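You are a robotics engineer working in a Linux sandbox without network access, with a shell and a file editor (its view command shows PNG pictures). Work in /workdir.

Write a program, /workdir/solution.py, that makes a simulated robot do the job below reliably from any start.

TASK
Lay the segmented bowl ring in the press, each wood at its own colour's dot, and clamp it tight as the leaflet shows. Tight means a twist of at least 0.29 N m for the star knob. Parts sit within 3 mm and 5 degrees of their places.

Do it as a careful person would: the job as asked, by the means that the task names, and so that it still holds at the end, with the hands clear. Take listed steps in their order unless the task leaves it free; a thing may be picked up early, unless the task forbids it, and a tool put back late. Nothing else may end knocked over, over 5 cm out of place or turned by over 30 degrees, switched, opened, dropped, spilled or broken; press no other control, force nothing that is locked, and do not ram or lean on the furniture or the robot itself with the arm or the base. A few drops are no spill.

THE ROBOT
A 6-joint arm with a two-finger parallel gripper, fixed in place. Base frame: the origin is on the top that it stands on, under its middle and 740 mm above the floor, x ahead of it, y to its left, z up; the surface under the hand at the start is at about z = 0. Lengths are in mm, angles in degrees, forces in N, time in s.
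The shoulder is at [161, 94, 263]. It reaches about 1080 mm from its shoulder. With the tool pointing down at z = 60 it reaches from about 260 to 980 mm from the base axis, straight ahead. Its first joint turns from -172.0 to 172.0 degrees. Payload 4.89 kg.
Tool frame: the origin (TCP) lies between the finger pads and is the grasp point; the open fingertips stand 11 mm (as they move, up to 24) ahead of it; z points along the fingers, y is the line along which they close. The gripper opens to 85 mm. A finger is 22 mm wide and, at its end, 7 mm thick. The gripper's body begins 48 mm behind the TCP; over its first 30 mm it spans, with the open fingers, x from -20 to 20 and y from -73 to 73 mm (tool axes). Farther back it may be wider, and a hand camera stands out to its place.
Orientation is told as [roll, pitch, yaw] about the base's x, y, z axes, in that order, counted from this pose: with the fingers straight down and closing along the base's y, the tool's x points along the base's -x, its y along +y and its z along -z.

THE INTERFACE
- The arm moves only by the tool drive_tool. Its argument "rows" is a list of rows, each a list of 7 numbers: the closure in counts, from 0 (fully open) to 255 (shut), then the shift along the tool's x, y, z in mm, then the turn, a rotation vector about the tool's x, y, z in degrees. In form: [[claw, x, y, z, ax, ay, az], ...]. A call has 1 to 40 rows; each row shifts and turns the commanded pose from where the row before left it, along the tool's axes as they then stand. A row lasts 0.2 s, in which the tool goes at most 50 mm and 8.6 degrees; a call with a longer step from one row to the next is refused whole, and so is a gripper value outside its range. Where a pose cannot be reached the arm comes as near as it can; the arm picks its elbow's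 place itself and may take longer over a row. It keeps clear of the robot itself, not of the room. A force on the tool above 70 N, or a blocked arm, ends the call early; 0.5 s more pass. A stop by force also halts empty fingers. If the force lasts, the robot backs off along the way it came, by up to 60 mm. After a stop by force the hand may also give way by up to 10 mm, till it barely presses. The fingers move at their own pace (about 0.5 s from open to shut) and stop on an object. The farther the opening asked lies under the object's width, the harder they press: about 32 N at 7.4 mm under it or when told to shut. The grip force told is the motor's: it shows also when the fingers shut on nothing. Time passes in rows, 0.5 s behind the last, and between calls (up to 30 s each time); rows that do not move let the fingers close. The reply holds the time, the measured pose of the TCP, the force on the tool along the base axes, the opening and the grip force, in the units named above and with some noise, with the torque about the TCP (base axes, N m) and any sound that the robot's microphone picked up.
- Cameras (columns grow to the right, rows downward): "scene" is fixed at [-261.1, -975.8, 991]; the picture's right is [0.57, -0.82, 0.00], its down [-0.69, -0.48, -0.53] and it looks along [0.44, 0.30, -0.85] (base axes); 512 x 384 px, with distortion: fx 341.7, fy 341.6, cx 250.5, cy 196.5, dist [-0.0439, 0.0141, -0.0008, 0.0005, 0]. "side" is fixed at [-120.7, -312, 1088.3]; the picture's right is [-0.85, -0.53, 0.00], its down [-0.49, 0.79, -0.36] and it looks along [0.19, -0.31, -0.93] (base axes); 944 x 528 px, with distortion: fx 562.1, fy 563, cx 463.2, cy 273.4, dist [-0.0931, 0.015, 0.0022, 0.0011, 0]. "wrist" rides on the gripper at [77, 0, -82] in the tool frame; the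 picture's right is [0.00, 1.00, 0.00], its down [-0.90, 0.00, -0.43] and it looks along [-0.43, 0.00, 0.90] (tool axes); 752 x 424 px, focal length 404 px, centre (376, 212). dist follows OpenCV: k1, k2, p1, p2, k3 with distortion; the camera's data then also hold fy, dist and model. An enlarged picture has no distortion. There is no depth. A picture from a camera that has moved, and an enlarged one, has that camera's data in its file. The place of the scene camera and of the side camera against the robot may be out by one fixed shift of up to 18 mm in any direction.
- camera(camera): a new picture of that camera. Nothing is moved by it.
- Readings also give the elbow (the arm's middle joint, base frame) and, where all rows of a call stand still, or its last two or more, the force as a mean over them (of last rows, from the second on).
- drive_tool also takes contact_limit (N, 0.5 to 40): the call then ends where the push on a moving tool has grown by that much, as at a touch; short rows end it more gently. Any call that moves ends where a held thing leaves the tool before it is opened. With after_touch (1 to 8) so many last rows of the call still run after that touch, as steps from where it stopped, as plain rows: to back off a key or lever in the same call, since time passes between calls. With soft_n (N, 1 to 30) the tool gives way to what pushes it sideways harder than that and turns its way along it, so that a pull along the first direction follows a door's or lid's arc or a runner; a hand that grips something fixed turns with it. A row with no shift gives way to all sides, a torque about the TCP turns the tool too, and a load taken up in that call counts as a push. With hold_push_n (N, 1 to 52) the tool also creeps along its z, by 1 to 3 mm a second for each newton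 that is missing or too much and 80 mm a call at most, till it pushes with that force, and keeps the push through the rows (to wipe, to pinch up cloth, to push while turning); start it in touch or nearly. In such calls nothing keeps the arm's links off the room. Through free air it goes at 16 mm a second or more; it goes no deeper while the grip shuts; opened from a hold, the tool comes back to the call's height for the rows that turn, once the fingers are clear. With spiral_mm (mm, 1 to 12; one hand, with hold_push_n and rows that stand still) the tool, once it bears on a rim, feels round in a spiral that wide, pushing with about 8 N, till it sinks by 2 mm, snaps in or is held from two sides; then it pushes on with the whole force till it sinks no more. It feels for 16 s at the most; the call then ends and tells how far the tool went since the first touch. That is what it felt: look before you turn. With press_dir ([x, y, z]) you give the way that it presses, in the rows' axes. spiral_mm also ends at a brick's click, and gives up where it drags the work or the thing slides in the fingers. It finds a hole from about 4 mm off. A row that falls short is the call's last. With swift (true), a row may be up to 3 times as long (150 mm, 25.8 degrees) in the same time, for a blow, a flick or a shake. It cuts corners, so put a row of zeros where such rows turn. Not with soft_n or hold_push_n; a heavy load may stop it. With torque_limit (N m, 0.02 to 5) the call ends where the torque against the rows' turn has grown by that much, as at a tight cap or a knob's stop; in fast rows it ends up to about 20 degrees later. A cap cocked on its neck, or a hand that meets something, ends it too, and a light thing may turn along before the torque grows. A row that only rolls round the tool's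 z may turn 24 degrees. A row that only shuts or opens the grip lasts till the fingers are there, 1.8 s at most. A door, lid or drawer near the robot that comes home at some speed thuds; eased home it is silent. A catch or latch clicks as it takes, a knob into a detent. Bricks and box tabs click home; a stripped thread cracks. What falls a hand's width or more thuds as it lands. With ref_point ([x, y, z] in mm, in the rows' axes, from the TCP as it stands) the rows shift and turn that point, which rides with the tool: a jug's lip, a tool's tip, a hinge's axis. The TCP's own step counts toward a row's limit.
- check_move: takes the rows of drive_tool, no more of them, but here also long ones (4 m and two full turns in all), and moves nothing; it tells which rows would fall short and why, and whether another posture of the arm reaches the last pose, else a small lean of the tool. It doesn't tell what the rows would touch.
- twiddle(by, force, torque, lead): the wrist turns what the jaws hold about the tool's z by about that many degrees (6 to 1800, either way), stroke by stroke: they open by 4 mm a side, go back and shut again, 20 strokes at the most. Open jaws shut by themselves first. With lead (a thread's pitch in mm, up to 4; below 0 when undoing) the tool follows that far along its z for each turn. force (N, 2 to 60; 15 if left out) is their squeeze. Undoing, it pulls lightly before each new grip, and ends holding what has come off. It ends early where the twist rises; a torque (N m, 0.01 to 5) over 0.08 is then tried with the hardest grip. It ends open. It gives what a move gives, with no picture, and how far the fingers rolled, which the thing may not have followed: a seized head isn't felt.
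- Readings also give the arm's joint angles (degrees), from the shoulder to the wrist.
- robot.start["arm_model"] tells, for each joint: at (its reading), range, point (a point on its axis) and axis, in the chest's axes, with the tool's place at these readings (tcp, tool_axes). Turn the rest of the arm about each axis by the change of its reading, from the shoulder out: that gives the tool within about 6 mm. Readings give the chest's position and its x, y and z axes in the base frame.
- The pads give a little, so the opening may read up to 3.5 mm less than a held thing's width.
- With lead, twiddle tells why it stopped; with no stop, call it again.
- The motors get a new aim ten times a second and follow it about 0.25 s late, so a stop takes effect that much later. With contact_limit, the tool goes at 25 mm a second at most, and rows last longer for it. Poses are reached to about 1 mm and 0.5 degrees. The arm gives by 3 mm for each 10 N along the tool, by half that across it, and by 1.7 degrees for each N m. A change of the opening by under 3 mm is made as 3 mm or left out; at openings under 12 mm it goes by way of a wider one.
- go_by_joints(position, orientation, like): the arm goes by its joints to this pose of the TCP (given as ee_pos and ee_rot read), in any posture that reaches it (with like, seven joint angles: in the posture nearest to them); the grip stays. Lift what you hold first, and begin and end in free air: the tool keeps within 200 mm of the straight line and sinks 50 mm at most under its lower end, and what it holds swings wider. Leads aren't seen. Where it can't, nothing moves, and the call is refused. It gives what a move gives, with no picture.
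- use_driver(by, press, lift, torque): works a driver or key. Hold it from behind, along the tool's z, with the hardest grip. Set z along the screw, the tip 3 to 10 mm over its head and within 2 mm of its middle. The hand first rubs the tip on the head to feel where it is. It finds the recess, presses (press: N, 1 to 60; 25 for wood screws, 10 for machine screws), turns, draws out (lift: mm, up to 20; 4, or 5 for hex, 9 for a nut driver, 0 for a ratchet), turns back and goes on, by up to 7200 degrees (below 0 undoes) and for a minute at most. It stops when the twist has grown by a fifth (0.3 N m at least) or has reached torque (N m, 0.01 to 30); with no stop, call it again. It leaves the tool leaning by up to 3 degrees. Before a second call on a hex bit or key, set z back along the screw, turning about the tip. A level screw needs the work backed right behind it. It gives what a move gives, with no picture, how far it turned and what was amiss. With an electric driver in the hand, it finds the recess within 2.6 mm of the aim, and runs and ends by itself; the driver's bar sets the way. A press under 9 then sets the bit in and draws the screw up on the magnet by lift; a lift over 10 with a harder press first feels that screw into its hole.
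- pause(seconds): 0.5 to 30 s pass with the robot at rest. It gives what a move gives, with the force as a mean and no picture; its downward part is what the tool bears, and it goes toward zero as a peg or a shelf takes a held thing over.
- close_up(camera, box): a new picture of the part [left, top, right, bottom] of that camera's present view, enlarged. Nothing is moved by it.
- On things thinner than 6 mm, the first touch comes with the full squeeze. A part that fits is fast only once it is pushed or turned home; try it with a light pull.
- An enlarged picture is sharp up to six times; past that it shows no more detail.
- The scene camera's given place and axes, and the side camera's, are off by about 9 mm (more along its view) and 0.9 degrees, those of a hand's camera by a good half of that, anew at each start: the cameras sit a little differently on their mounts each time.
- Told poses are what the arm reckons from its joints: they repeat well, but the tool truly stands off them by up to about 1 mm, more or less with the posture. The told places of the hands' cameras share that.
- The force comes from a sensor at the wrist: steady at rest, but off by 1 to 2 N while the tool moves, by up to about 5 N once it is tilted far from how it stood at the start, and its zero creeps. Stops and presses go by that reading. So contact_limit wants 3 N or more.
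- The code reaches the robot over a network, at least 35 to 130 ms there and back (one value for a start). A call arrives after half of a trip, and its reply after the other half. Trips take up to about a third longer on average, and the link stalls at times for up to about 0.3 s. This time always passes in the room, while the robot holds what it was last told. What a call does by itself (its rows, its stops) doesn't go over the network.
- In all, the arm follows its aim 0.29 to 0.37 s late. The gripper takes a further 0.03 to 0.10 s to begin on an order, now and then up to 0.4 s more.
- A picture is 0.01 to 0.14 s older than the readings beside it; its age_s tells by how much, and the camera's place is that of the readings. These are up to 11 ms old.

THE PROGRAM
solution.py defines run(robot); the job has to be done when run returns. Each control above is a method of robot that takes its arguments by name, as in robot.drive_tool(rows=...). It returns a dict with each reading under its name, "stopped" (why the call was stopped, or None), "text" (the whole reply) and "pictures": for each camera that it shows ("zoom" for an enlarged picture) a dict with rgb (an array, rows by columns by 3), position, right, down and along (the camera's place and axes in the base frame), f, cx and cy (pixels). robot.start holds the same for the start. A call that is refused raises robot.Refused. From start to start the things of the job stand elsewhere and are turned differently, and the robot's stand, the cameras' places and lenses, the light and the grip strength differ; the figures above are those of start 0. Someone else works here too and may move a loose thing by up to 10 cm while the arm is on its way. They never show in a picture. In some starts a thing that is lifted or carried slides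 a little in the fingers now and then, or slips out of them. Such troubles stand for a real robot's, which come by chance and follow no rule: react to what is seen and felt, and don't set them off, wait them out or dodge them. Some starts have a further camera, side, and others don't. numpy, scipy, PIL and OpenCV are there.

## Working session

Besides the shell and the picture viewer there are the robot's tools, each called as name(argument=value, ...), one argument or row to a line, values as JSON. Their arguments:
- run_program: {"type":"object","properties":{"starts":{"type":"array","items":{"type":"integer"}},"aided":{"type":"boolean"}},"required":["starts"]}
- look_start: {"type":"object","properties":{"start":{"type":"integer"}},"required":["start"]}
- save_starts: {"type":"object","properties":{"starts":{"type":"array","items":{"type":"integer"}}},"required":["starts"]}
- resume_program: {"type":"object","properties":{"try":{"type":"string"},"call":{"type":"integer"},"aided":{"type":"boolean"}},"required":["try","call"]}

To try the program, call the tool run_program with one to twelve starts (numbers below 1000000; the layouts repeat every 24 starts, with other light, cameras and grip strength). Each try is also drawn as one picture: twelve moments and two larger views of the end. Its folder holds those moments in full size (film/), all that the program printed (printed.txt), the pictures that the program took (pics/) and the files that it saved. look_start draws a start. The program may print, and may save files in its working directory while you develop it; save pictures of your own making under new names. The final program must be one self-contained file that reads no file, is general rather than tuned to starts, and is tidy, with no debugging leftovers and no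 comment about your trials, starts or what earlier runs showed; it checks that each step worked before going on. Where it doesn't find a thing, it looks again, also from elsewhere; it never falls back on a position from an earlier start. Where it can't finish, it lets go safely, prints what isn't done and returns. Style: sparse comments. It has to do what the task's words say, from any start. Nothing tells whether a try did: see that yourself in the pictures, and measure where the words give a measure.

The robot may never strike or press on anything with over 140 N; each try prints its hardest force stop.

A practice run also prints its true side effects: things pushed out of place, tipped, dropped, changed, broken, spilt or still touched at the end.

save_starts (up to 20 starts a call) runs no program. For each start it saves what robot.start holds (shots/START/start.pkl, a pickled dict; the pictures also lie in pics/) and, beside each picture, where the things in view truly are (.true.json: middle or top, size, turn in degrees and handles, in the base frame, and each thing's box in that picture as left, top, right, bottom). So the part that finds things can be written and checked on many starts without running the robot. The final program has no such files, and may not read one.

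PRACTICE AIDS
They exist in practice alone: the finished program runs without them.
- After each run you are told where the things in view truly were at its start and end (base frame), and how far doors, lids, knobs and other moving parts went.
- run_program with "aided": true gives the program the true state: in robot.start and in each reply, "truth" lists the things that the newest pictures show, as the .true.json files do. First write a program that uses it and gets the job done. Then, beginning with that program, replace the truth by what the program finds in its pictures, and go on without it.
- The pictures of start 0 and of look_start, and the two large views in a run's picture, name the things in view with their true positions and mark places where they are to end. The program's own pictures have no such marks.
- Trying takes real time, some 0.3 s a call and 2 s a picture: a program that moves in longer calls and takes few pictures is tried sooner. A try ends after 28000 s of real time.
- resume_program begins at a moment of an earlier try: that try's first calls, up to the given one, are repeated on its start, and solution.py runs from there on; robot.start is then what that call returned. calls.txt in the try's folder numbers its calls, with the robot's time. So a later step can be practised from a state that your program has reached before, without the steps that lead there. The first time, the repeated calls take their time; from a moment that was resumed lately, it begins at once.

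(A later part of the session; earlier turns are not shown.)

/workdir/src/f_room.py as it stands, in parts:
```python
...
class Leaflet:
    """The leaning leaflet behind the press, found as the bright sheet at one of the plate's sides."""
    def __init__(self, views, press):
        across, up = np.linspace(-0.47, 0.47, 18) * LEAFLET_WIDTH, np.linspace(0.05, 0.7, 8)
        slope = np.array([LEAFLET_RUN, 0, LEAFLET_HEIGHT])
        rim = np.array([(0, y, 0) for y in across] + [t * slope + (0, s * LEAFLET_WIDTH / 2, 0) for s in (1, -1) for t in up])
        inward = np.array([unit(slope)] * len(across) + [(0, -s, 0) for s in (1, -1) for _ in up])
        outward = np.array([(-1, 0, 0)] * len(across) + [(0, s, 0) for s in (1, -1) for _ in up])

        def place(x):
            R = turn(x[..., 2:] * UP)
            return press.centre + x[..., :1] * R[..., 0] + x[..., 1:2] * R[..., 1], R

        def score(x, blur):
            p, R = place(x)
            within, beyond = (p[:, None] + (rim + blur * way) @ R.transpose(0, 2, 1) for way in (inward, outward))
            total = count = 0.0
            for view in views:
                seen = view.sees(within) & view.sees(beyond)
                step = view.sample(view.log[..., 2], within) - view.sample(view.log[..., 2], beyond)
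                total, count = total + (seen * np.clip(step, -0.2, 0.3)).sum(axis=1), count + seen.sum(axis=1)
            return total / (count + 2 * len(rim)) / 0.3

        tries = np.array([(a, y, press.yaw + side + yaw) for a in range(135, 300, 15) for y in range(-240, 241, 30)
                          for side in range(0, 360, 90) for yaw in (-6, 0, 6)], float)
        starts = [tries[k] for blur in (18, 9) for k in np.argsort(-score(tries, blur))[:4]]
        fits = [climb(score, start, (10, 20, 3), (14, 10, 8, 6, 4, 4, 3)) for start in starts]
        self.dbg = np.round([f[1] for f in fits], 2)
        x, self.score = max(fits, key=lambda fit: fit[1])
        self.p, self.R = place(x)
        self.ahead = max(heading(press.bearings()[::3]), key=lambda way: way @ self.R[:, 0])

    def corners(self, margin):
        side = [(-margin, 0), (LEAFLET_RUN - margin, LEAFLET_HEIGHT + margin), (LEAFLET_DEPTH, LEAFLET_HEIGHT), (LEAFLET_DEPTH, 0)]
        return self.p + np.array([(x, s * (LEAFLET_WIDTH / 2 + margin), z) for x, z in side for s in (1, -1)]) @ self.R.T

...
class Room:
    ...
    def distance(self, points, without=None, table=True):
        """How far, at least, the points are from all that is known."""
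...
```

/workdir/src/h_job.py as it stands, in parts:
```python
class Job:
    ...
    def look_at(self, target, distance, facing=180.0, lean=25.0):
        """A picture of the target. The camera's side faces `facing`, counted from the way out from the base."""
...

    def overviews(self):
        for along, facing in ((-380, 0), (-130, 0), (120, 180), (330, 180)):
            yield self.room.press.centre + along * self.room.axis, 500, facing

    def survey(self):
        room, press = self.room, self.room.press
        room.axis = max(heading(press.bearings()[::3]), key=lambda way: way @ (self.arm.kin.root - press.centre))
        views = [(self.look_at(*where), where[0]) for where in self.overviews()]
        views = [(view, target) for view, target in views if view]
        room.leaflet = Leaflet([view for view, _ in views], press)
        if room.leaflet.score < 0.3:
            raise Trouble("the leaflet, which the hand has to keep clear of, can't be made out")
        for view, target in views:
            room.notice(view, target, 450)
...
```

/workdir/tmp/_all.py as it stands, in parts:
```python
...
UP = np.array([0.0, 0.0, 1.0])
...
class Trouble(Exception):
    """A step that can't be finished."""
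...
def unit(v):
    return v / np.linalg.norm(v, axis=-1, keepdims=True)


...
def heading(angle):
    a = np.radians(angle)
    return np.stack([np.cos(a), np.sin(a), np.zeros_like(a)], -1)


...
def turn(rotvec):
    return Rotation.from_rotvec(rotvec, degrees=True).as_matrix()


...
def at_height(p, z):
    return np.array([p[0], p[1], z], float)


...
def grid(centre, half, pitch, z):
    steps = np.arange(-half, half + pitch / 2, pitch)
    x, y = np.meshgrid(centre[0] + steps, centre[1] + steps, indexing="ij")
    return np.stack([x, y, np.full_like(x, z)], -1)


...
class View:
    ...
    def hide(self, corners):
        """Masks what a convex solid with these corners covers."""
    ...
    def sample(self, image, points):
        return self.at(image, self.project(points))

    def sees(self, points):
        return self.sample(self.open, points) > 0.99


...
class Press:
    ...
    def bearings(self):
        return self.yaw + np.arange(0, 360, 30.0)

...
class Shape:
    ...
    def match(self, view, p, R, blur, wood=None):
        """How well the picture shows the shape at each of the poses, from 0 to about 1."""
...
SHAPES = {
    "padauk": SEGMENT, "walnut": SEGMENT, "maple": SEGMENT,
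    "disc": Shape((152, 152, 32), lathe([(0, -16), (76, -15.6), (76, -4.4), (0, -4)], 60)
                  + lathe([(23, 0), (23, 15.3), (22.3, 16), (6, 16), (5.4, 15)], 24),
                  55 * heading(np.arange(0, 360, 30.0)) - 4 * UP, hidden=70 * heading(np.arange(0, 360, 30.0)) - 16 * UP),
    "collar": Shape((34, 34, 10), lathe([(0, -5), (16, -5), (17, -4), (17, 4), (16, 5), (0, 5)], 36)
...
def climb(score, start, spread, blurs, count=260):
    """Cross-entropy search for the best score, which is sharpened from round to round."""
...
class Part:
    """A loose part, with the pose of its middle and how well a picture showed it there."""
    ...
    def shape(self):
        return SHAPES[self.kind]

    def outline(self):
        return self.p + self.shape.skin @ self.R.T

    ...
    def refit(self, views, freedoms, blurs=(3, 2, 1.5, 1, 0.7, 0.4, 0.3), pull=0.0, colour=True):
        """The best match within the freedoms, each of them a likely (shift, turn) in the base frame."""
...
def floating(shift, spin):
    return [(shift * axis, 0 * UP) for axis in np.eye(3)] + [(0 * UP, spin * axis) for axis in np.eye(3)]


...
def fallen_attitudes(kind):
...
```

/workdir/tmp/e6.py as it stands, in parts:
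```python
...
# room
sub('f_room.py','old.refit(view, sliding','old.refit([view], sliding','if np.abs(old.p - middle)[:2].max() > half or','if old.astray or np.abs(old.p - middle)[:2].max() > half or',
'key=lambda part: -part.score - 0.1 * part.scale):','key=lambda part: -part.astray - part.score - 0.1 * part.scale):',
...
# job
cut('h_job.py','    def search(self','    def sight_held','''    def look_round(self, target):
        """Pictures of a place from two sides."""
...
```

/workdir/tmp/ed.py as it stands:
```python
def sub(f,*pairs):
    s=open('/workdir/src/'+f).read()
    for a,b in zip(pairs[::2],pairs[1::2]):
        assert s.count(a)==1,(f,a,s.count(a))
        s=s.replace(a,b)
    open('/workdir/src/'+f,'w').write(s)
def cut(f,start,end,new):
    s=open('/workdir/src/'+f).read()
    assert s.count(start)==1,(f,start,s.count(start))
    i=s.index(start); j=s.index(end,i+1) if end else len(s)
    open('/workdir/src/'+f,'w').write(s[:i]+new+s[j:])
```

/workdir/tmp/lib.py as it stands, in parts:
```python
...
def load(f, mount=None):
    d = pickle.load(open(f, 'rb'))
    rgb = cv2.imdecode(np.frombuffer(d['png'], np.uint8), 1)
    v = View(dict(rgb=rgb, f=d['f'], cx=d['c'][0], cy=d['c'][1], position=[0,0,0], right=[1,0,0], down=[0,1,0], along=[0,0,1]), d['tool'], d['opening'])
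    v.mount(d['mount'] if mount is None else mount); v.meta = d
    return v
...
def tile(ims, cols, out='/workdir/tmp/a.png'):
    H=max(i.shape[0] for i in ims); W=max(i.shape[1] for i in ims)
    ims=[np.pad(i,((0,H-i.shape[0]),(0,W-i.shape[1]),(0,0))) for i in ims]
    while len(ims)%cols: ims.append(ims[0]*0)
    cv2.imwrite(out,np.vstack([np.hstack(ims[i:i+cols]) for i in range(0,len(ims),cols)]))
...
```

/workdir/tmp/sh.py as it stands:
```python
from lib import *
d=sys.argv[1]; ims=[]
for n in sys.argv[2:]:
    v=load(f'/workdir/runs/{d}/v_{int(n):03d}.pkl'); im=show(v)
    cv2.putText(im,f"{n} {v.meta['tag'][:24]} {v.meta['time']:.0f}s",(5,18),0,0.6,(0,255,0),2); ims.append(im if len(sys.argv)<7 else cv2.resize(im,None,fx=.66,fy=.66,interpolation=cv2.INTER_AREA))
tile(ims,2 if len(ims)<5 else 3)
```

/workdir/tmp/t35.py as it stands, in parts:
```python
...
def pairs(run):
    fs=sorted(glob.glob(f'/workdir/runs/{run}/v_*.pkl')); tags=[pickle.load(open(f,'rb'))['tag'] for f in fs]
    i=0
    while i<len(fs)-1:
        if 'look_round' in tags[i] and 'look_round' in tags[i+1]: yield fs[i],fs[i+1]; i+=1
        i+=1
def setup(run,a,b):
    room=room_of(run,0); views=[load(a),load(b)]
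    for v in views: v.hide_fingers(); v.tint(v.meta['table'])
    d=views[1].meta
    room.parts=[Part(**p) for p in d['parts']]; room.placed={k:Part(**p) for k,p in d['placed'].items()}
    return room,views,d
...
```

```bash
cd /workdir/tmp; python - <<'E'
from ed import *
sub('f_room.py','''        starts = [tries[k] for blur in (18, 9) for k in np.argsort(-score(tries, blur))[:4]]
        fits = [climb(score, start, (10, 20, 3), (14, 10, 8, 6, 4, 4, 3)) for start in starts]
        self.dbg = np.round([f[1] for f in fits], 2)
''','''        starts = [tries[k] for blur in (18, 9) for k in np.argsort(-score(tries, blur))[:7]]
        fits = [climb(score, start, (10, 20, 3), (14, 10, 8, 6, 4, 4, 3)) for start in starts]
''')
sub('h_job.py','''    def overviews(self):
        for along, facing in ((-380, 0), (-130, 0), (120, 180), (330, 180)):
            yield self.room.press.centre + along * self.room.axis, 500, facing

    def survey(self):
        room, press = self.room, self.room.press
        room.axis = max(heading(press.bearings()[::3]), key=lambda way: way @ (self.arm.kin.root - press.centre))
        views = [(self.look_at(*where), where[0]) for where in self.overviews()]
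        views = [(view, target) for view, target in views if view]
        room.leaflet = Leaflet([view for view, _ in views], press)
        if room.leaflet.score < 0.3:
            raise Trouble("the leaflet, which the hand has to keep clear of, can't be made out")
''','''    def overviews(self, aside=0):
        for along, facing in ((-380, 0), (-130, 0), (120, 180), (330, 180)):
            yield self.room.press.centre + along * self.room.axis, 500, facing + aside

    def survey(self):
        room, press, views = self.room, self.room.press, []
        room.axis = max(heading(press.bearings()[::3]), key=lambda way: way @ (self.arm.kin.root - press.centre))
        for aside in (0, 60, -60):
            views += [(view, where[0]) for where in self.overviews(aside) if (view := self.look_at(*where))]
            leaflet = Leaflet([view for view, _ in views], press)
            if leaflet.score > 0.28:
                room.leaflet = leaflet
                break
        else:
            raise Trouble("the leaflet, which the hand has to keep clear of, can't be made out")
''')
E
cd ..; grep -n "" runs/025_start71/log.txt | awk -F: '$1>0' | grep -v "ring \|fit sight" | tail -62 | cut -c1-260
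```

```text
409:[474 733s] check_move would fall short: row 1, 2, 3, 4, 5, 6, 7, 8, 9, 10, 11, 12, 13, 14 (row 1: the arm would meet the robot's body; short by 35.0 mm and 22.0 degrees; another posture of the arm reaches the last pose)
410:[475 733s] check_move would fall short: row 1, 2, 3, 4, 5, 6, 7, 8, 9, 10, 11 (row 1: the arm would meet the robot's body; short by 38.0 mm and 13.0 degrees; another posture of the arm reaches the last pose)
411:[476 733s] check_move would fall short: row 1, 2, 3, 4, 5, 6, 7, 8, 9, 10 (row 1: the arm would meet the robot's body; short by 51.0 mm and 20.0 degrees; another posture of the arm reaches the last pose)
412:[477 733s] check_move would fall short: row 1, 2, 3, 4, 5, 6, 7, 8, 9, 10 (row 1: the arm would meet the robot's body; short by 54.0 mm and 21.0 degrees; another posture of the arm reaches the last pose)
413:[478 733s] check_move would fall short: row 1, 2, 3, 4, 5, 6, 7, 8, 9, 10, 11, 12 (row 1: the arm would meet the robot's body; short by 39.0 mm and 18.0 degrees; another posture of the arm reaches the last pose)
414:[479 733s] check_move would fall short: row 1, 2, 3, 4, 5, 6, 7, 8, 9, 10, 11, 12, 13 (row 1: the arm would meet the robot's body; short by 34.0 mm and 16.0 degrees; another posture of the arm reaches the last pose)
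415:[480 733s] check_move would fall short: row 1, 2, 3, 4, 5, 6, 7, 8, 9, 10, 11, 12, 13 (row 1: the arm would meet the robot's body; short by 33.0 mm and 16.0 degrees; another posture of the arm reaches the last pose)
416:[481 733s] check_move would fall short: row 1, 2, 3, 4, 5, 6, 7, 8, 9, 10, 11, 12, 13 (row 1: the arm would meet the robot's body; short by 7.0 mm and 15.0 degrees; no clear posture reaches the last pose from here; it does with the tool turned by [-13.0, 7
417:[482 733s] check_move would fall short: row 1, 2, 3, 4, 5, 6, 7, 8, 9, 10, 11, 12, 13 (row 1: the arm would meet the robot's body; short by 7.0 mm and 16.0 degrees; no clear posture reaches the last pose from here; it does with the tool turned by [-13.0, 7
418:[483 733s] check_move would fall short: row 1, 2, 3, 4, 5, 6, 7, 8, 9, 10, 11, 12, 13 (row 1: the arm would meet the robot's body; short by 9.0 mm and 16.0 degrees; no clear posture reaches the last pose from here; it does with the tool turned by [-13.0, 7
419:[483 733s] set_down raised Trouble('there is no free spot for the knob part')
420:[484 733s] check_move would fall short: row 1, 2, 3, 4, 5, 6, 7, 8, 9, 10, 11, 12, 13, 14, 15 (row 1: the arm would meet the robot's body; short by 6.0 mm and 16.0 degrees; no clear posture reaches the last pose from here; it does with the tool turned by [
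421:[485 733s] check_move would fall short: row 1, 2, 3, 4, 5, 6, 7, 8, 9, 10, 11, 12, 13, 14, 15, 16 (row 1: the arm would meet the robot's body; short by 5.0 mm and 14.0 degrees; no clear posture reaches the last pose from here; it does with the tool turned 
422:[486 733s] check_move would fall short: row 1, 2, 3, 4, 5, 6, 7, 8, 9, 10, 11, 12, 13, 14, 15, 16 (row 1: the arm would meet the robot's body; short by 5.0 mm and 14.0 degrees; no clear posture reaches the last pose from here; it does with the tool turned 
423:[487 733s] check_move would fall short: row 1, 2, 3, 4, 5, 6, 7, 8, 9, 10, 11, 12, 13, 14, 15 (row 1: the arm would meet the robot's body; short by 6.0 mm and 19.0 degrees; no clear posture reaches the last pose from here; it does with the tool turned by [
424:[488 733s] check_move would fall short: row 1, 2, 3, 4, 5, 6, 7, 8, 9, 10, 11, 12, 13, 14, 15, 16 (row 1: the arm would meet the robot's body; short by 4.0 mm and 16.0 degrees; no clear posture reaches the last pose from here; it does with the tool turned 
425:[489 733s] check_move would fall short: row 1, 2, 3, 4, 5, 6, 7, 8, 9, 10, 11, 12, 13, 14, 15, 16 (row 1: the arm would meet the robot's body; short by 4.0 mm and 16.0 degrees; no clear posture reaches the last pose from here; it does with the tool turned 
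426:[490 733s] check_move would fall short: row 1, 2, 3, 4, 5, 6, 7, 8, 9, 10, 11, 12, 13, 14 (row 1: the arm would meet the robot's body; short by 8.0 mm and 9.0 degrees; another posture of the arm reaches the last pose)
427:[491 733s] check_move would fall short: row 1, 2, 3, 4, 5, 6, 7, 8, 9, 10, 11, 12, 13 (row 1: the arm would meet the robot's body; short by 12.0 mm and 17.0 degrees; another posture of the arm reaches the last pose)
428:[492 733s] check_move would fall short: row 1, 2, 3, 4, 5, 6, 7, 8, 9, 10, 11, 12, 13 (row 1: the arm would meet the robot's body; short by 12.0 mm and 17.0 degrees; another posture of the arm reaches the last pose)
429:[493 733s] check_move would fall short: row 1, 2, 3, 4, 5, 6, 7, 8, 9, 10, 11, 12, 13, 14, 15 (row 1: the arm would meet the robot's body; short by 10.0 mm and 15.0 degrees; another posture of the arm reaches the last pose)
430:[494 733s] check_move would fall short: row 1, 2, 3, 4, 5, 6, 7, 8, 9, 10, 11, 12, 13, 14, 15 (row 1: the arm would meet the robot's body; short by 8.0 mm and 13.0 degrees; another posture of the arm reaches the last pose)
431:[495 733s] check_move would fall short: row 1, 2, 3, 4, 5, 6, 7, 8, 9, 10, 11, 12, 13, 14, 15 (row 1: the arm would meet the robot's body; short by 8.0 mm and 13.0 degrees; another posture of the arm reaches the last pose)
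432:[496 733s] check_move would fall short: row 1, 2, 3, 4, 5, 6, 7, 8, 9, 10, 11, 12, 13, 14 (row 1: the arm would meet the robot's body; short by 19.0 mm and 15.0 degrees; another posture of the arm reaches the last pose)
433:[497 733s] check_move would fall short: row 1, 2, 3, 4, 5, 6, 7, 8, 9, 10, 11, 12, 13 (row 1: the arm would meet the robot's body; short by 25.0 mm and 21.0 degrees; another posture of the arm reaches the last pose)
434:[498 733s] check_move would fall short: row 1, 2, 3, 4, 5, 6, 7, 8, 9, 10, 11, 12, 13 (row 1: the arm would meet the robot's body; short by 25.0 mm and 21.0 degrees; another posture of the arm reaches the last pose)
435:[499 733s] check_move would fall short: row 1, 2, 3, 4, 5, 6, 7, 8, 9, 10, 11, 12, 13, 14 (row 1: the arm would meet the robot's body; short by 21.0 mm and 19.0 degrees; another posture of the arm reaches the last pose)
436:[500 733s] check_move would fall short: row 1, 2, 3, 4, 5, 6, 7, 8, 9, 10, 11, 12, 13, 14, 15 (row 1: the arm would meet the robot's body; short by 17.0 mm and 16.0 degrees; another posture of the arm reaches the last pose)
437:[501 733s] check_move would fall short: row 1, 2, 3, 4, 5, 6, 7, 8, 9, 10, 11, 12, 13, 14, 15 (row 1: the arm would meet the robot's body; short by 17.0 mm and 16.0 degrees; another posture of the arm reaches the last pose)
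438:[502 733s] check_move would fall short: row 1, 2, 3, 4, 5, 6, 7, 8, 9, 10, 11, 12, 13, 14 (row 1: the arm would meet the robot's body; short by 14.0 mm and 11.0 degrees; another posture of the arm reaches the last pose)
439:[503 733s] check_move would fall short: row 1, 2, 3, 4, 5, 6, 7, 8, 9, 10, 11, 12, 13 (row 1: the arm would meet the robot's body; short by 18.0 mm and 18.0 degrees; another posture of the arm reaches the last pose)
440:[504 733s] check_move would fall short: row 1, 2, 3, 4, 5, 6, 7, 8, 9, 10, 11, 12, 13 (row 1: the arm would meet the robot's body; short by 18.0 mm and 18.0 degrees; another posture of the arm reaches the last pose)
441:[505 733s] check_move would fall short: row 1, 2, 3, 4, 5, 6, 7, 8, 9, 10, 11, 12, 13, 14, 15 (row 1: the arm would meet the robot's body; short by 16.0 mm and 15.0 degrees; another posture of the arm reaches the last pose)
442:[506 733s] check_move would fall short: row 1, 2, 3, 4, 5, 6, 7, 8, 9, 10, 11, 12, 13, 14, 15 (row 1: the arm would meet the robot's body; short by 13.0 mm and 14.0 degrees; another posture of the arm reaches the last pose)
443:[507 733s] check_move would fall short: row 1, 2, 3, 4, 5, 6, 7, 8, 9, 10, 11, 12, 13, 14, 15 (row 1: the arm would meet the robot's body; short by 13.0 mm and 14.0 degrees; another posture of the arm reaches the last pose)
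444:[508 733s] check_move would fall short: row 1, 2, 3, 4, 5, 6, 7, 8, 9, 10, 11, 12 (row 1: the arm would meet the robot's body; short by 28.0 mm and 13.0 degrees; another posture of the arm reaches the last pose)
445:[509 733s] check_move would fall short: row 1, 2, 3, 4, 5, 6, 7, 8, 9, 10, 11 (row 1: the arm would meet the robot's body; short by 38.0 mm and 21.0 degrees; another posture of the arm reaches the last pose)
446:[510 733s] check_move would fall short: row 1, 2, 3, 4, 5, 6, 7, 8, 9, 10, 11 (row 1: the arm would meet the robot's body; short by 38.0 mm and 21.0 degrees; another posture of the arm reaches the last pose)
447:[511 733s] check_move would fall short: row 1, 2, 3, 4, 5, 6, 7, 8, 9, 10, 11, 12, 13 (row 1: the arm would meet the robot's body; short by 30.0 mm and 19.0 degrees; another posture of the arm reaches the last pose)
448:[512 733s] check_move would fall short: row 1, 2, 3, 4, 5, 6, 7, 8, 9, 10, 11, 12, 13, 14 (row 1: the arm would meet the robot's body; short by 25.0 mm and 16.0 degrees; another posture of the arm reaches the last pose)
449:[513 733s] check_move would fall short: row 1, 2, 3, 4, 5, 6, 7, 8, 9, 10, 11, 12, 13, 14 (row 1: the arm would meet the robot's body; short by 25.0 mm and 16.0 degrees; another posture of the arm reaches the last pose)
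450:[514 733s] check_move would fall short: row 3, 4, 5, 6, 7, 8, 9, 10, 11 (row 3: the arm would meet the robot's body; short by 57.0 mm and 24.0 degrees; another posture of the arm reaches the last pose)
451:[515 733s] check_move would fall short: row 3, 4, 5, 6, 7, 8, 9, 10, 11, 12 (row 3: the arm would meet the robot's body; short by 15.0 mm and 6.0 degrees; another posture of the arm reaches the last pose)
452:[516 733s] check_move would fall short: row 4, 5, 6, 7, 8, 9, 10, 11, 12 (row 4: the arm would meet the robot's body; short by 47.0 mm and 18.0 degrees; another posture of the arm reaches the last pose)
453:[517 733s] check_move would fall short: row 1, 2, 3, 4, 5, 6, 7, 8, 9, 10, 11, 12, 13, 14 (row 1: the arm would meet the robot's body; short by 24.0 mm and 11.0 degrees; another posture of the arm reaches the last pose)
454:[518 733s] check_move would fall short: row 1, 2, 3, 4, 5, 6, 7, 8, 9, 10, 11, 12, 13, 14 (row 1: the arm would meet the robot's body; short by 32.0 mm and 20.0 degrees; another posture of the arm reaches the last pose)
455:[519 733s] check_move would fall short: row 1, 2, 3, 4, 5, 6, 7, 8, 9, 10, 11, 12, 13, 14 (row 1: the arm would meet the robot's body; short by 32.0 mm and 20.0 degrees; another posture of the arm reaches the last pose)
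456:[520 733s] check_move would fall short: row 1, 2, 3, 4, 5, 6, 7, 8, 9, 10, 11, 12, 13, 14, 15 (row 1: the arm would meet the robot's body; short by 26.0 mm and 15.0 degrees; another posture of the arm reaches the last pose)
457:[521 733s] check_move would fall short: row 1, 2, 3, 4, 5, 6, 7, 8, 9, 10, 11, 12, 13, 14 (row 1: the arm would meet the robot's body; short by 34.0 mm and 22.0 degrees; another posture of the arm reaches the last pose)
458:[522 733s] check_move would fall short: row 1, 2, 3, 4, 5, 6, 7, 8, 9, 10, 11, 12, 13, 14 (row 1: the arm would meet the robot's body; short by 35.0 mm and 22.0 degrees; another posture of the arm reaches the last pose)
459:[523 733s] check_move would fall short: row 1, 2, 3, 4, 5, 6, 7, 8, 9, 10, 11 (row 1: the arm would meet the robot's body; short by 38.0 mm and 13.0 degrees; another posture of the arm reaches the last pose)
460:[524 733s] check_move would fall short: row 1, 2, 3, 4, 5, 6, 7, 8, 9, 10 (row 1: the arm would meet the robot's body; short by 51.0 mm and 20.0 degrees; another posture of the arm reaches the last pose)
461:[525 733s] check_move would fall short: row 1, 2, 3, 4, 5, 6, 7, 8, 9, 10 (row 1: the arm would meet the robot's body; short by 54.0 mm and 21.0 degrees; another posture of the arm reaches the last pose)
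462:[526 733s] check_move would fall short: row 1, 2, 3, 4, 5, 6, 7, 8, 9, 10, 11, 12 (row 1: the arm would meet the robot's body; short by 39.0 mm and 18.0 degrees; another posture of the arm reaches the last pose)
463:[527 733s] check_move would fall short: row 1, 2, 3, 4, 5, 6, 7, 8, 9, 10, 11, 12, 13 (row 1: the arm would meet the robot's body; short by 34.0 mm and 16.0 degrees; another posture of the arm reaches the last pose)
464:[528 733s] check_move would fall short: row 1, 2, 3, 4, 5, 6, 7, 8, 9, 10, 11, 12, 13 (row 1: the arm would meet the robot's body; short by 33.0 mm and 16.0 degrees; another posture of the arm reaches the last pose)
465:[529 733s] check_move would fall short: row 1, 2, 3, 4, 5, 6, 7, 8, 9, 10, 11, 12, 13 (row 1: the arm would meet the robot's body; short by 7.0 mm and 15.0 degrees; no clear posture reaches the last pose from here; it does with the tool turned by [-13.0, 7
466:[530 733s] check_move would fall short: row 1, 2, 3, 4, 5, 6, 7, 8, 9, 10, 11, 12, 13 (row 1: the arm would meet the robot's body; short by 7.0 mm and 16.0 degrees; no clear posture reaches the last pose from here; it does with the tool turned by [-13.0, 7
467:[531 733s] check_move would fall short: row 1, 2, 3, 4, 5, 6, 7, 8, 9, 10, 11, 12, 13 (row 1: the arm would meet the robot's body; short by 9.0 mm and 16.0 degrees; no clear posture reaches the last pose from here; it does with the tool turned by [-13.0, 7
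468:[531 733s] set_down raised Trouble('there is no free spot for the knob part')
469:[532 744s] feel [   2.1 -421.1    0. ] 6.0 -> stopped at [   2.9 -421.5   40.4] F[0.9 0.6 2.9]
470:[533 746s] feel [   2.9 -421.5    0. ] 6.0 -> stopped at [   2.9 -421.5   40.4] F[0.9 0.6 3. ]
```

```bash
cd /workdir; grep -v "ring \|fit sight" runs/025_start72/log.txt | grep -v "look_at_scan\|notice ->" | tail -22 | cut -c1-260; cat src/dev_drop.py src/dev_drop2.py
```

```text
[468 754s] check_move would fall short: row 2, 3, 4 (row 2: the arm would meet the robot's body; short by 24.0 mm and 1.0 degrees; no clear posture reaches the last pose from here; it does with the tool turned by [-5.0, 12.0, 6.0] degrees about the base axes)
[469 754s] check_move would fall short: row 2, 3 (row 2: the arm would meet the robot's body; short by 67.0 mm and 10.0 degrees; no clear posture reaches the last pose from here; it does with the tool turned by [-17.0, 23.0, 9.0] degrees about the base axes)
[470 754s] check_move would fall short: row 2, 3, 4 (row 2: the arm would meet the robot's body; short by 31.0 mm and 5.0 degrees; no clear posture reaches the last pose from here; it does with the tool turned by [-17.0, 23.0, 9.0] degrees about the base axes)
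[471 754s] check_move would fall short: row 2, 3, 4 (row 2: the arm would meet the robot's body; short by 32.0 mm and 5.0 degrees; no clear posture reaches the last pose from here; it does with the tool turned by [-17.0, 23.0, 9.0] degrees about the base axes)
[472 754s] check_move would fall short: row 2 (row 2: the arm would meet the robot's body; short by 40.0 mm and 4.0 degrees; no clear posture reaches the last pose from here; it does with the tool turned by [-2.0, 12.0, 9.0] degrees about the base axes)
[473 754s] check_move would fall short: row 2 (row 2: the arm would meet the robot's body; short by 41.0 mm and 4.0 degrees; no clear posture reaches the last pose from here; it does with the tool turned by [-2.0, 12.0, 9.0] degrees about the base axes)
[474 754s] check_move would fall short: row 2 (row 2: the arm would meet the robot's body; short by 41.0 mm and 4.0 degrees; no clear posture reaches the last pose from here; it does with the tool turned by [-2.0, 12.0, 9.0] degrees about the base axes)
[475 754s] check_move would fall short: row 2 (row 2: the arm would meet the robot's body; short by 9.0 mm and 1.0 degrees; no clear posture reaches the last pose from here; it does with the tool turned by [-5.0, 11.0, 9.0] degrees about the base axes)
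[476 754s] check_move would fall short: row 2 (row 2: the arm would meet the robot's body; short by 9.0 mm and 1.0 degrees; no clear posture reaches the last pose from here; it does with the tool turned by [-5.0, 11.0, 9.0] degrees about the base axes)
[477 754s] check_move would fall short: row 2 (row 2: the arm would meet the robot's body; short by 11.0 mm and 1.0 degrees; no clear posture reaches the last pose from here; it does with the tool turned by [-5.0, 11.0, 9.0] degrees about the base axes)
[478 754s] check_move would fall short: row 2, 3 (row 2: the arm would meet the robot's body; short by 61.0 mm and 8.0 degrees; another posture of the arm reaches the last pose)
[479 754s] check_move would fall short: row 2, 3, 4 (row 2: the arm would meet the robot's body; short by 25.0 mm and 4.0 degrees; another posture of the arm reaches the last pose)
[480 754s] check_move would fall short: row 2, 3, 4 (row 2: the arm would meet the robot's body; short by 27.0 mm and 4.0 degrees; another posture of the arm reaches the last pose)
[481 754s] check_move would fall short: row 1, 2 (row 1: the arm would meet the robot's body; short by 5.0 mm and 1.0 degrees; no clear posture reaches the last pose from here; it does with the tool turned by [5.0, 24.0, 18.0] degrees about the base axes)
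[482 754s] check_move would fall short: row 1, 2 (row 1: the arm would meet the robot's body; short by 5.0 mm and 1.0 degrees; no clear posture reaches the last pose from here; it does with the tool turned by [5.0, 24.0, 18.0] degrees about the base axes)
[483 754s] check_move would fall short: row 1, 2 (row 1: the arm would meet the robot's body; short by 4.0 mm and 1.0 degrees; no clear posture reaches the last pose from here; it does with the tool turned by [5.0, 24.0, 18.0] degrees about the base axes)
[484 754s] check_move would fall short: row 1, 2, 3 (row 1: the arm would meet the robot's body; short by 9.0 mm and 2.0 degrees; no clear posture reaches the last pose from here)
[485 754s] check_move would fall short: row 2, 3, 4 (row 2: the arm would meet the robot's body; short by 45.0 mm and 11.0 degrees; no clear posture reaches the last pose from here)
[486 754s] check_move would fall short: row 2, 3, 4 (row 2: the arm would meet the robot's body; short by 46.0 mm and 11.0 degrees; no clear posture reaches the last pose from here)
[504 783s] notice_fallen -> None None
[504 783s] search raised Trouble('no disc part can be found')
[505 815s] STOP stopped in row 4: the arm was blocked (hand on something outside); the commanded pose is now the measured one [496.7, -174.8, 310.3] 85.1
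_rng = np.random.default_rng()
_D = dict(left=0, armed=None)
_pick0 = Job.pick
def _pick(self, hold):
    _pick0(self, hold)
    _D['armed'] = None
    if _D['left'] < 7 and _rng.random() < (0.33 if hold.part.kind in WOODS else 0.45):
        _D['armed'] = _rng.choice(['way', 'way', 'near', 'near', 'hover', 'slot'])
Job.pick = _pick
_drive0 = Arm.drive
def _drive(self, poses, **options):
    job, mode = _S['job'], _D['armed']
    names = [f.function for f in _in.stack()[1:8]]
    if mode and job.hold:
        k = None
        if mode in ('way', 'near') and 'travel' in names:
            d = np.array([apart(p, job.room.press.centre) for p, _ in poses])
            ks = np.flatnonzero(d < 160) if mode == 'near' else np.arange(len(d))
            if len(ks): k = int(_rng.choice(ks))
        if mode == 'hover' and 'move' in names and ('wedge_in' in names or 'slip_on' in names): k = int(_rng.integers(len(poses)))
        if mode == 'slot' and 'lower' in names: k = int(_rng.integers(len(poses)))
        if k is not None:
            _D['armed'] = None; _D['left'] += 1
            claw, opening = self.claw, self.opening
            if k and (r := _drive0(self, poses[:k], **options)): return r
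            self.set_opening(job.hold.width + 3); _drive0(self, (poses[k:] + poses[-1:] * 2)[:2])
            _say('DROP', mode, job.hold.part.kind, self.p)
            self.set_opening(job.hold.width + 3); _drive0(self, [raised(self.aim, 25), raised(self.aim, 50)])
            self.claw, self.opening = claw, opening; _drive0(self, [self.aim])
            return 'dropped'
    return _drive0(self, poses, **options)
Arm.drive = _drive
_pick1 = Job.pick
def _pick(self, hold):
    _pick0(self, hold)
    _D['armed'] = None
    n = _D.setdefault(hold.part.kind, 0)
    if hold.part.kind not in WOODS and n < 2 and _rng.random() < 0.7:
        _D[hold.part.kind] += 1
        _D['armed'] = _rng.choice(['way', 'way', 'near', 'near', 'hover', 'slot'])
Job.pick = _pick
```

```bash
cd /workdir; grep -v "ring \|fit sight\|check_move" runs/025_start71/log.txt | tail -42 | cut -c1-230; echo; grep -v "ring \|fit sight\|check_move" runs/025_start72/log.txt | grep -v "look_at_scan\|notice ->" | tail -16 | cut -c1-230; cat runs/025_start72/printed.txt; tail -3 runs/025_start72/calls.txt | cut -c1-400
```

```text
[369 599s] notice -> [] 
[372 606s] look 68 look_at_scan_search
[372 606s] notice -> [knob[  14.8 -442.9   12. ] y-8 s0.79] 
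[375 610s] look 69 look_at_scan_search
[375 610s] notice -> [knob[  16.2 -443.1   12. ] y52 s0.79] 
[375 610s] notice_fallen -> collar[ 330.1 -578.6   30.4] y47 s0.64 TILT70 true-est [-80.1  38.6  46.6] yaw -169 tilt 0
[375 610s] search collar -> None 
[375 610s] approach raised Setback('no collar part can be reached')
[378 633s] look 70 look_at_<genexpr>_look_round_search
[381 639s] look 71 look_at_<genexpr>_look_round_search
[381 639s] notice -> [] 
[381 639s] notice -> [] 
[384 644s] look 72 look_at_scan_search
[384 644s] notice -> [] 
[387 647s] look 73 look_at_scan_search
[387 647s] notice -> [] 
[390 654s] look 74 look_at_scan_search
[390 654s] notice -> [knob[  14.8 -442.7   12. ] y-8 s0.78] 
[393 657s] look 75 look_at_scan_search
[393 657s] notice -> [knob[  16.6 -443.2   12. ] y52 s0.79] 
[393 657s] notice_fallen -> collar[ 249.3 -540.7   77.4] y-141 s0.61 true-est [ 0.7  0.7 -0.4] yaw 19 tilt 0
[393 657s] search collar -> None 
[411 680s] look 76 approach_step_work
[411 680s] notice -> [knob[  14.4 -441.1   12. ] y-8 s0.75] 
[411 680s] approach knob -> Hold(knob[  14.4 -441.1   12. ] y-8 s0.75 tcp[  16.8 -441.5   28.5] lean12 w50/66 direct=False) true-est [0.6 0.1 0. ] yaw 29 tilt 0
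[416 689s] feel [  16.8 -441.5   28.5] -> None at [  16.5 -441.3   28.2] F[0.6 0.4 2.1]
[418 692s] pick -> None width 50.0
[421 694s] DROP way knob [  52.1 -440.1   74.1]
[423 696s] set_down raised Setback('the part slipped out')
[426 699s] look 77 look_at_<genexpr>_look_round_search
[429 705s] look 78 look_at_<genexpr>_look_round_search
[429 705s] notice_fallen -> knob[   0.3 -418.5   22.8] y22 s0.67 TILT86 true-est [ 4.7 -8.5  2.2] yaw -1 tilt 90
[429 705s] notice -> [] 
[429 705s] notice -> [] 
[429 705s] search knob -> None 
[431 725s] approach knob -> Hold(knob[   0.3 -418.5   22.8] y22 s0.67 TILT86 tcp[   2.1 -421.1   40.4] lean18 w50/66 direct=False) true-est [ 4.7 -8.5  2.2] yaw -1 tilt 90
[433 730s] feel [   2.1 -421.1   40.4] -> None at [   2.1 -421.3   40.1] F[0.9 0.6 2.4]
[435 733s] pick -> None width 50.0
[483 733s] set_down raised Trouble('there is no free spot for the knob part')
[531 733s] set_down raised Trouble('there is no free spot for the knob part')
[532 744s] feel [   2.1 -421.1    0. ] 6.0 -> stopped at [   2.9 -421.5   40.4] F[0.9 0.6 2.9]
[533 746s] feel [   2.9 -421.5    0. ] 6.0 -> stopped at [   2.9 -421.5   40.4] F[0.9 0.6 3. ]

[305 492s] approach disc -> Hold(disc[ 321.9 -314.8   16. ] y0 s0.67 tcp[ 321.9 -314.8   36.3] lean0 w46/62 direct=True) true-est [0.1 0.8 0. ] yaw 84 tilt 0
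[308 498s] feel [ 321.9 -314.8   36.3] -> None at [ 321.9 -315.3   36. ] F[ 0.5 -0.1  0. ]
[310 500s] look 54 sight_held_pick__pick
[311 502s] pick -> None width 45.2
[314 505s] DROP way disc [ 261.5 -503.3  150.4]
[316 507s] insert raised Setback('the part slipped out')
[319 513s] look 55 look_at_<genexpr>_look_round_search
[322 519s] look 56 look_at_<genexpr>_look_round_search
[322 519s] notice_fallen -> None None
[334 567s] notice_fallen -> None None
[337 601s] look 61 look_at_<genexpr>_look_round_search_fallen
[340 607s] look 62 look_at_<genexpr>_look_round_search_fallen
[340 607s] notice_fallen -> None None
[504 783s] notice_fallen -> None None
[504 783s] search raised Trouble('no disc part can be found')
[505 815s] STOP stopped in row 4: the arm was blocked (hand on something outside); the commanded pose is now the measured one [496.7, -174.8, 310.3] 85.1
padauk: the part wasn't gripped
disc: the part slipped out
Stopped: no disc part can be found. Not done: 1 x disc, 1 x collar, 1 x knob, the tightening.
end: tight=False placed=12 t=815s calls=505 pics=92 cpu=223
503 782.9 s drive_tool
504 783.1 s camera
505 814.6 s drive_tool
```

```bash
cd /workdir/tmp; python sh.py 025_start72 55 56 61 62 91 92; python - <<'E'
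from lib import *
for n in (90,91,92):
    v=load(f'/workdir/runs/025_start72/v_{n:03d}.pkl'); print(v.tool, v.meta['tag'])
k=pickle.load(open('/workdir/runs/025_start72/known.pkl','rb')); print(k['leaflet'],k['press'],k['axis'])
v=load(f'/workdir/runs/025_start72/v_055.pkl'); print([t for t in v.meta['truth'] if t['name'].startswith('pre')])
E
```

```text
(array([ 458.2, -616.3,  234.3]), array([[-0.8 ,  0.48, -0.37],
       [ 0.43,  0.88,  0.2 ],
       [ 0.42, -0.  , -0.91]])) look_at_scan_search
(array([ 461.7, -400.2,  233.5]), array([[-0.87,  0.29, -0.4 ],
       [ 0.26,  0.96,  0.12],
       [ 0.42, -0.  , -0.91]])) look_at_scan_search
(array([ 462.6, -178.1,  234.3]), array([[-0.9 , -0.07, -0.42],
       [-0.07,  1.  , -0.03],
       [ 0.42, -0.  , -0.91]])) look_at_scan_search
{'score': 0.3200000127156576, 'p': array([ 453.69, -634.56,    0.43]), 'R': array([[ 1.  ,  0.01,  0.  ],
       [-0.01,  1.  ,  0.  ],
       [ 0.  ,  0.  ,  1.  ]]), 'ahead': array([ 1., -0.,  0.])} {'yaw': np.float64(89.9004617410509), 'centre': array([ 249.93, -540.43,    0.43]), 'woods': ['maple', 'padauk', 'maple', 'walnut', 'maple', 'padauk', 'maple', 'walnut', 'maple', 'padauk', 'maple', 'walnut']} [0. 1. 0.]
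[{'name': 'pressure disc', 'centre': [277.0, -399.0, 38.0], 'size': [152.0, 152.0, 32.0], 'yaw': 67.0, 'tilt': 18, 'foot_top_z': [-5.0, 81.0]}]
```

View /workdir/tmp/a.png

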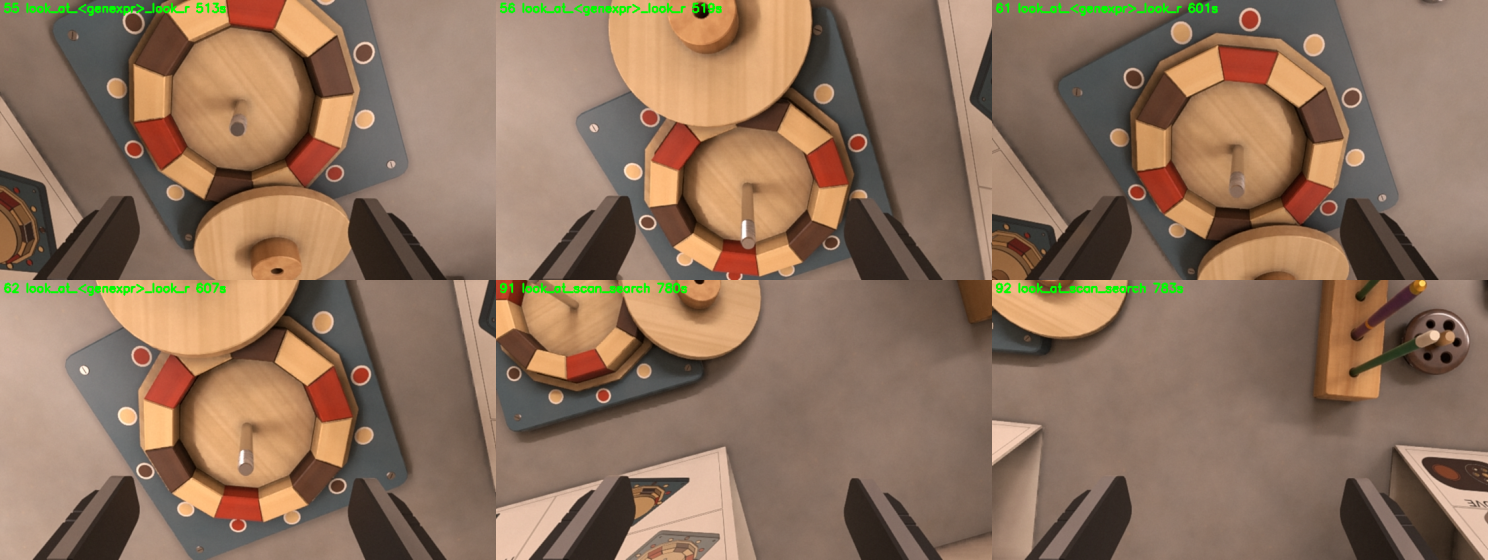

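View /workdir/runs/025_start72/film.png

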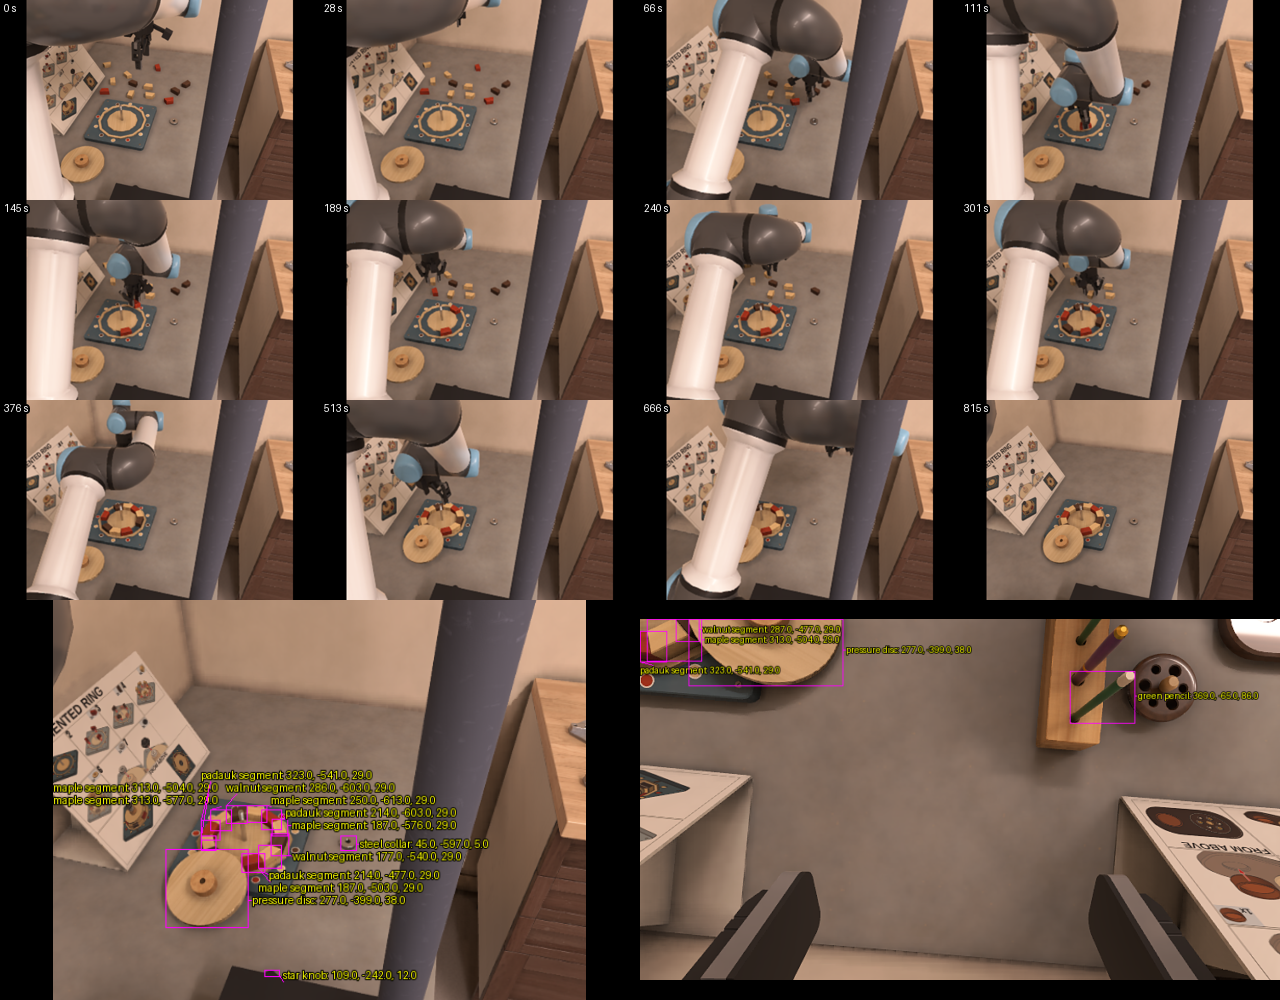

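```bash
cd /workdir/tmp; cat t35.py | head -50; cat t27.py | head -30
```

```text
from t27 import *
def pairs(run):
    fs=sorted(glob.glob(f'/workdir/runs/{run}/v_*.pkl')); tags=[pickle.load(open(f,'rb'))['tag'] for f in fs]
    i=0
    while i<len(fs)-1:
        if 'look_round' in tags[i] and 'look_round' in tags[i+1]: yield fs[i],fs[i+1]; i+=1
        i+=1
def setup(run,a,b):
    room=room_of(run,0); views=[load(a),load(b)]
    for v in views: v.hide_fingers(); v.tint(v.meta['table'])
    d=views[1].meta
    room.parts=[Part(**p) for p in d['parts']]; room.placed={k:Part(**p) for k,p in d['placed'].items()}
    return room,views,d
if __name__=='__main__':
  for run in sys.argv[2:]:
    for a,b in pairs(run):
        room,views,d=setup(run,a,b); plan=Planner(room)
        for kind in sys.argv[1].split(','):
            if plan.missing(kind) or not plan.goals(kind): continue
            mid=d['lost'] if d['lost'] is not None and apart(views[0].p,d['lost'])<apart(views[0].p,room.press.centre) else room.press.centre
            t=time.time(); p=room.notice_fallen(views,kind,mid,plan.goals(kind),0.42)
            print(run,a[-7:-4],kind,len(room.placed),p and (p.p-room.press.centre, round(p.score,2),p.astray, round(abs(p.R[2,2]),2)),round(time.time()-t),flush=True)
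from lib import *
def room_of(run, s):
    k=pickle.load(open(f'/workdir/runs/{run}/known.pkl','rb'))
    kin=Kinematics({'arm_model':k['model'],'chest position':k['chest']})
    room=Room(kin); room.press=Press.__new__(Press); vars(room.press).update(k['press'])
    room.leaflet=Leaflet.__new__(Leaflet); vars(room.leaflet).update(k['leaflet']); room.clutter=k['clutter']; room.area=k['area']
    return room
def why(room,pose,sph,without=None):
    p,R=pose[0][None],pose[1][None]
    ok,arm=room.kin.solve(p,R)
    pts=np.concatenate([p[:, None] + sph[:, :3] @ R.transpose(0, 2, 1), arm], 1)[0]
    gaps=room.distance(pts,without)-np.r_[sph[:,3],np.full(arm.shape[1],ARM_RADIUS)]
    i=np.argsort(gaps)[:4]
    return ok,[(int(j-len(sph)) if j>=len(sph) else 'h%d'%j,round(float(gaps[j]),1),pts[j].round().tolist()) for j in i]
if __name__=='__main__':
    room=room_of('017_start37',37)
    print(room.leaflet.p, bearing(room.leaflet.R[:,0]), room.leaflet.corners(0))
    d=pickle.load(open('/workdir/runs/017_start37/v_057.pkl','rb'))
    hover=d['tool']; pose=backed(hover,-HOVER); part=Part('maple',np.array([544.9,-829.9,11]),turn(107*UP))
    hold=Hold(part,pose,24,49,False); now=raised(pose,LIFT)
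    print(pose, room.kin.roll(*pose))
    for q in (pose,now,backed(now,45),backed(now,90),hover): print(why(room,q,hold.spheres()))
    plan=Planner(room)
    for k in range(12):
        if k!=9: room.placed[k]=Part('maple',*room.press.slot(k))
    print(room.press.woods, room.free_spots(part))
    rests=list(plan.rests(hold,now)); print(len(rests))
    for r in rests[:3]:
        t=time.time(); print(r[0], room.kin.roll(*r), next(room.routes(now,raised(r,LIFT+10),hold.spheres(),True),None), time.time()-t)
```

```bash
cd /workdir/tmp; cat > t39.py <<'E'
from t35 import *
run='025_start72'
for a,b in pairs(run):
    room,views,d=setup(run,a,b)
    if 'disc' in room.placed or len(room.placed)<12: continue
    true=np.array([277,-399,38.]); w=unit(at_height(true-room.press.centre,0))
    p=Part('disc',true,turn(18*np.cross(UP,w))).refit(views,floating(1,3))
    print(a[-7:],p.p,p.score,np.degrees(np.arccos(p.R[2,2])),[v.sees(p.outline()).mean() for v in views], room.distance(p.p),[v.sample(v.hues['disc'],p.p+p.shape.core@p.R.T).mean() for v in views])
    print([float(p.shape.match(v,p.p[None],p.R[None],b)[0].round(2)) for v in views for b in (3,1,.4)])
E
python t39.py
```

```text
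051.pkl [ 264.44 -419.27   24.23] 0.2172205186911701 163.22629496236576 [np.float64(0.7647058823529411), np.float64(0.6274509803921569)] 6.2289886 [np.float32(0.5), np.float32(0.25)]
[0.43, 0.28, 0.23, 0.38, 0.27, 0.21]
055.pkl [ 276.91 -398.87   38.3 ] 0.6523182097669759 17.974898811289318 [np.float64(0.7745098039215687), np.float64(0.6519607843137255)] 21.603638 [np.float32(0.9166667), np.float32(0.5833333)]
[0.72, 0.73, 0.68, 0.67, 0.71, 0.63]
061.pkl [ 277.   -398.8    38.75] 0.49252788325460184 17.591522633043905 [np.float64(0.28431372549019607), np.float64(0.2696078431372549)] 21.675049 [np.float32(0.41666666), np.float32(0.37760416)]
[0.56, 0.58, 0.55, 0.52, 0.48, 0.44]
```

```bash
cd /workdir/tmp; cat > t39.py <<'E'
from t35 import *
run='025_start72'
for a,b in pairs(run):
    room,views,d=setup(run,a,b)
    if 'disc' in room.placed or len(room.placed)<12 or '051' in a: continue
    print(d['lost'])
    middle=d['lost']
    for view in views: view.hide(room.leaflet.corners(6))
    points, heights = grid(middle, 156, 6, 0).reshape(-1, 3), np.arange(1, 80, 2.0)
    floors = ((room.distance(points[:, None] + heights[:, None] * UP) < 0) * (heights + 1)).max(axis=1)
    floors=points+floors[:,None]*UP
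    shape=SHAPES['disc']; starts=[]
    for R in fallen_attitudes('disc'):
        p = floors - (shape.skin @ R[2]).min() * UP
        scores = sum(shape.match(view, p, np.tile(R, (len(p), 1, 1)), 3.0, None) for view in views)
        starts += [Part('disc', p[k], R, scores[k]) for k in np.argsort(-scores)[:8]]
    for s in sorted(starts,key=lambda s:-s.score)[:12]: print(s.p,s.R[:,2],round(s.score,2))
    print('near'); 
    for s in sorted(starts,key=lambda s:np.linalg.norm(s.p-[277,-399,38]))[:3]: print(s.p,s.R[:,2],round(s.score,2))
E
python t39.py
```

```text
[ 260.6 -502.9    0. ]
[ 272.6  -550.9    46.16] [ 0.09 -0.02  1.  ] 1.36
[ 272.6  -550.9    46.16] [0.08 0.04 1.  ] 1.34
[ 278.6  -550.9    46.16] [ 0.09 -0.02  1.  ] 1.33
[ 272.6  -550.9    46.16] [-0.03  0.08  1.  ] 1.32
[ 266.6  -544.9    46.16] [0.03 0.08 1.  ] 1.3
[ 272.6  -550.9    46.16] [0.03 0.08 1.  ] 1.3
[ 272.6  -544.9    46.16] [0.08 0.04 1.  ] 1.3
[ 266.6  -550.9    46.16] [-0.08  0.04  1.  ] 1.29
[ 278.6  -550.9    46.16] [0.03 0.08 1.  ] 1.29
[ 278.6  -550.9    46.16] [ 0.06 -0.07  1.  ] 1.29
[ 272.6  -556.9    46.16] [0.08 0.04 1.  ] 1.29
[ 272.6  -550.9    46.16] [ 0.06 -0.07  1.  ] 1.29
near
[ 278.6  -400.9    46.26] [0.14 0.4  0.91] 1.12
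[ 272.6  -406.9    46.26] [0.14 0.4  0.91] 1.13
[ 248.6  -514.9    70.26] [-0.14  0.4   0.91] 1.15
[ 260.6 -502.9    0. ]
[ 272.6  -550.9    46.16] [ 0.09 -0.02  1.  ] 1.42
[ 266.6  -550.9    46.16] [ 0.   -0.09  1.  ] 1.38
[ 272.6  -550.9    46.16] [ 0.06 -0.07  1.  ] 1.38
[ 266.6  -550.9    46.16] [ 0.06 -0.07  1.  ] 1.36
[ 272.6  -550.9    46.16] [0.03 0.08 1.  ] 1.35
[ 272.6  -550.9    46.16] [0.08 0.04 1.  ] 1.35
[ 272.6  -550.9    46.16] [-0.06 -0.07  1.  ] 1.35
[ 272.6  -550.9    46.16] [ 0.   -0.09  1.  ] 1.35
[ 272.6  -556.9    46.16] [ 0.06 -0.07  1.  ] 1.34
[ 266.6  -550.9    46.16] [0.08 0.04 1.  ] 1.34
[ 272.6  -550.9    46.16] [-0.03  0.08  1.  ] 1.34
[ 272.6  -556.9    46.16] [ 0.09 -0.02  1.  ] 1.34
near
[ 260.6  -514.9    70.26] [0.14 0.4  0.91] 1.16
[ 260.6  -520.9    70.26] [0.14 0.4  0.91] 1.18
[ 254.6  -520.9    70.26] [0.14 0.4  0.91] 1.17
```

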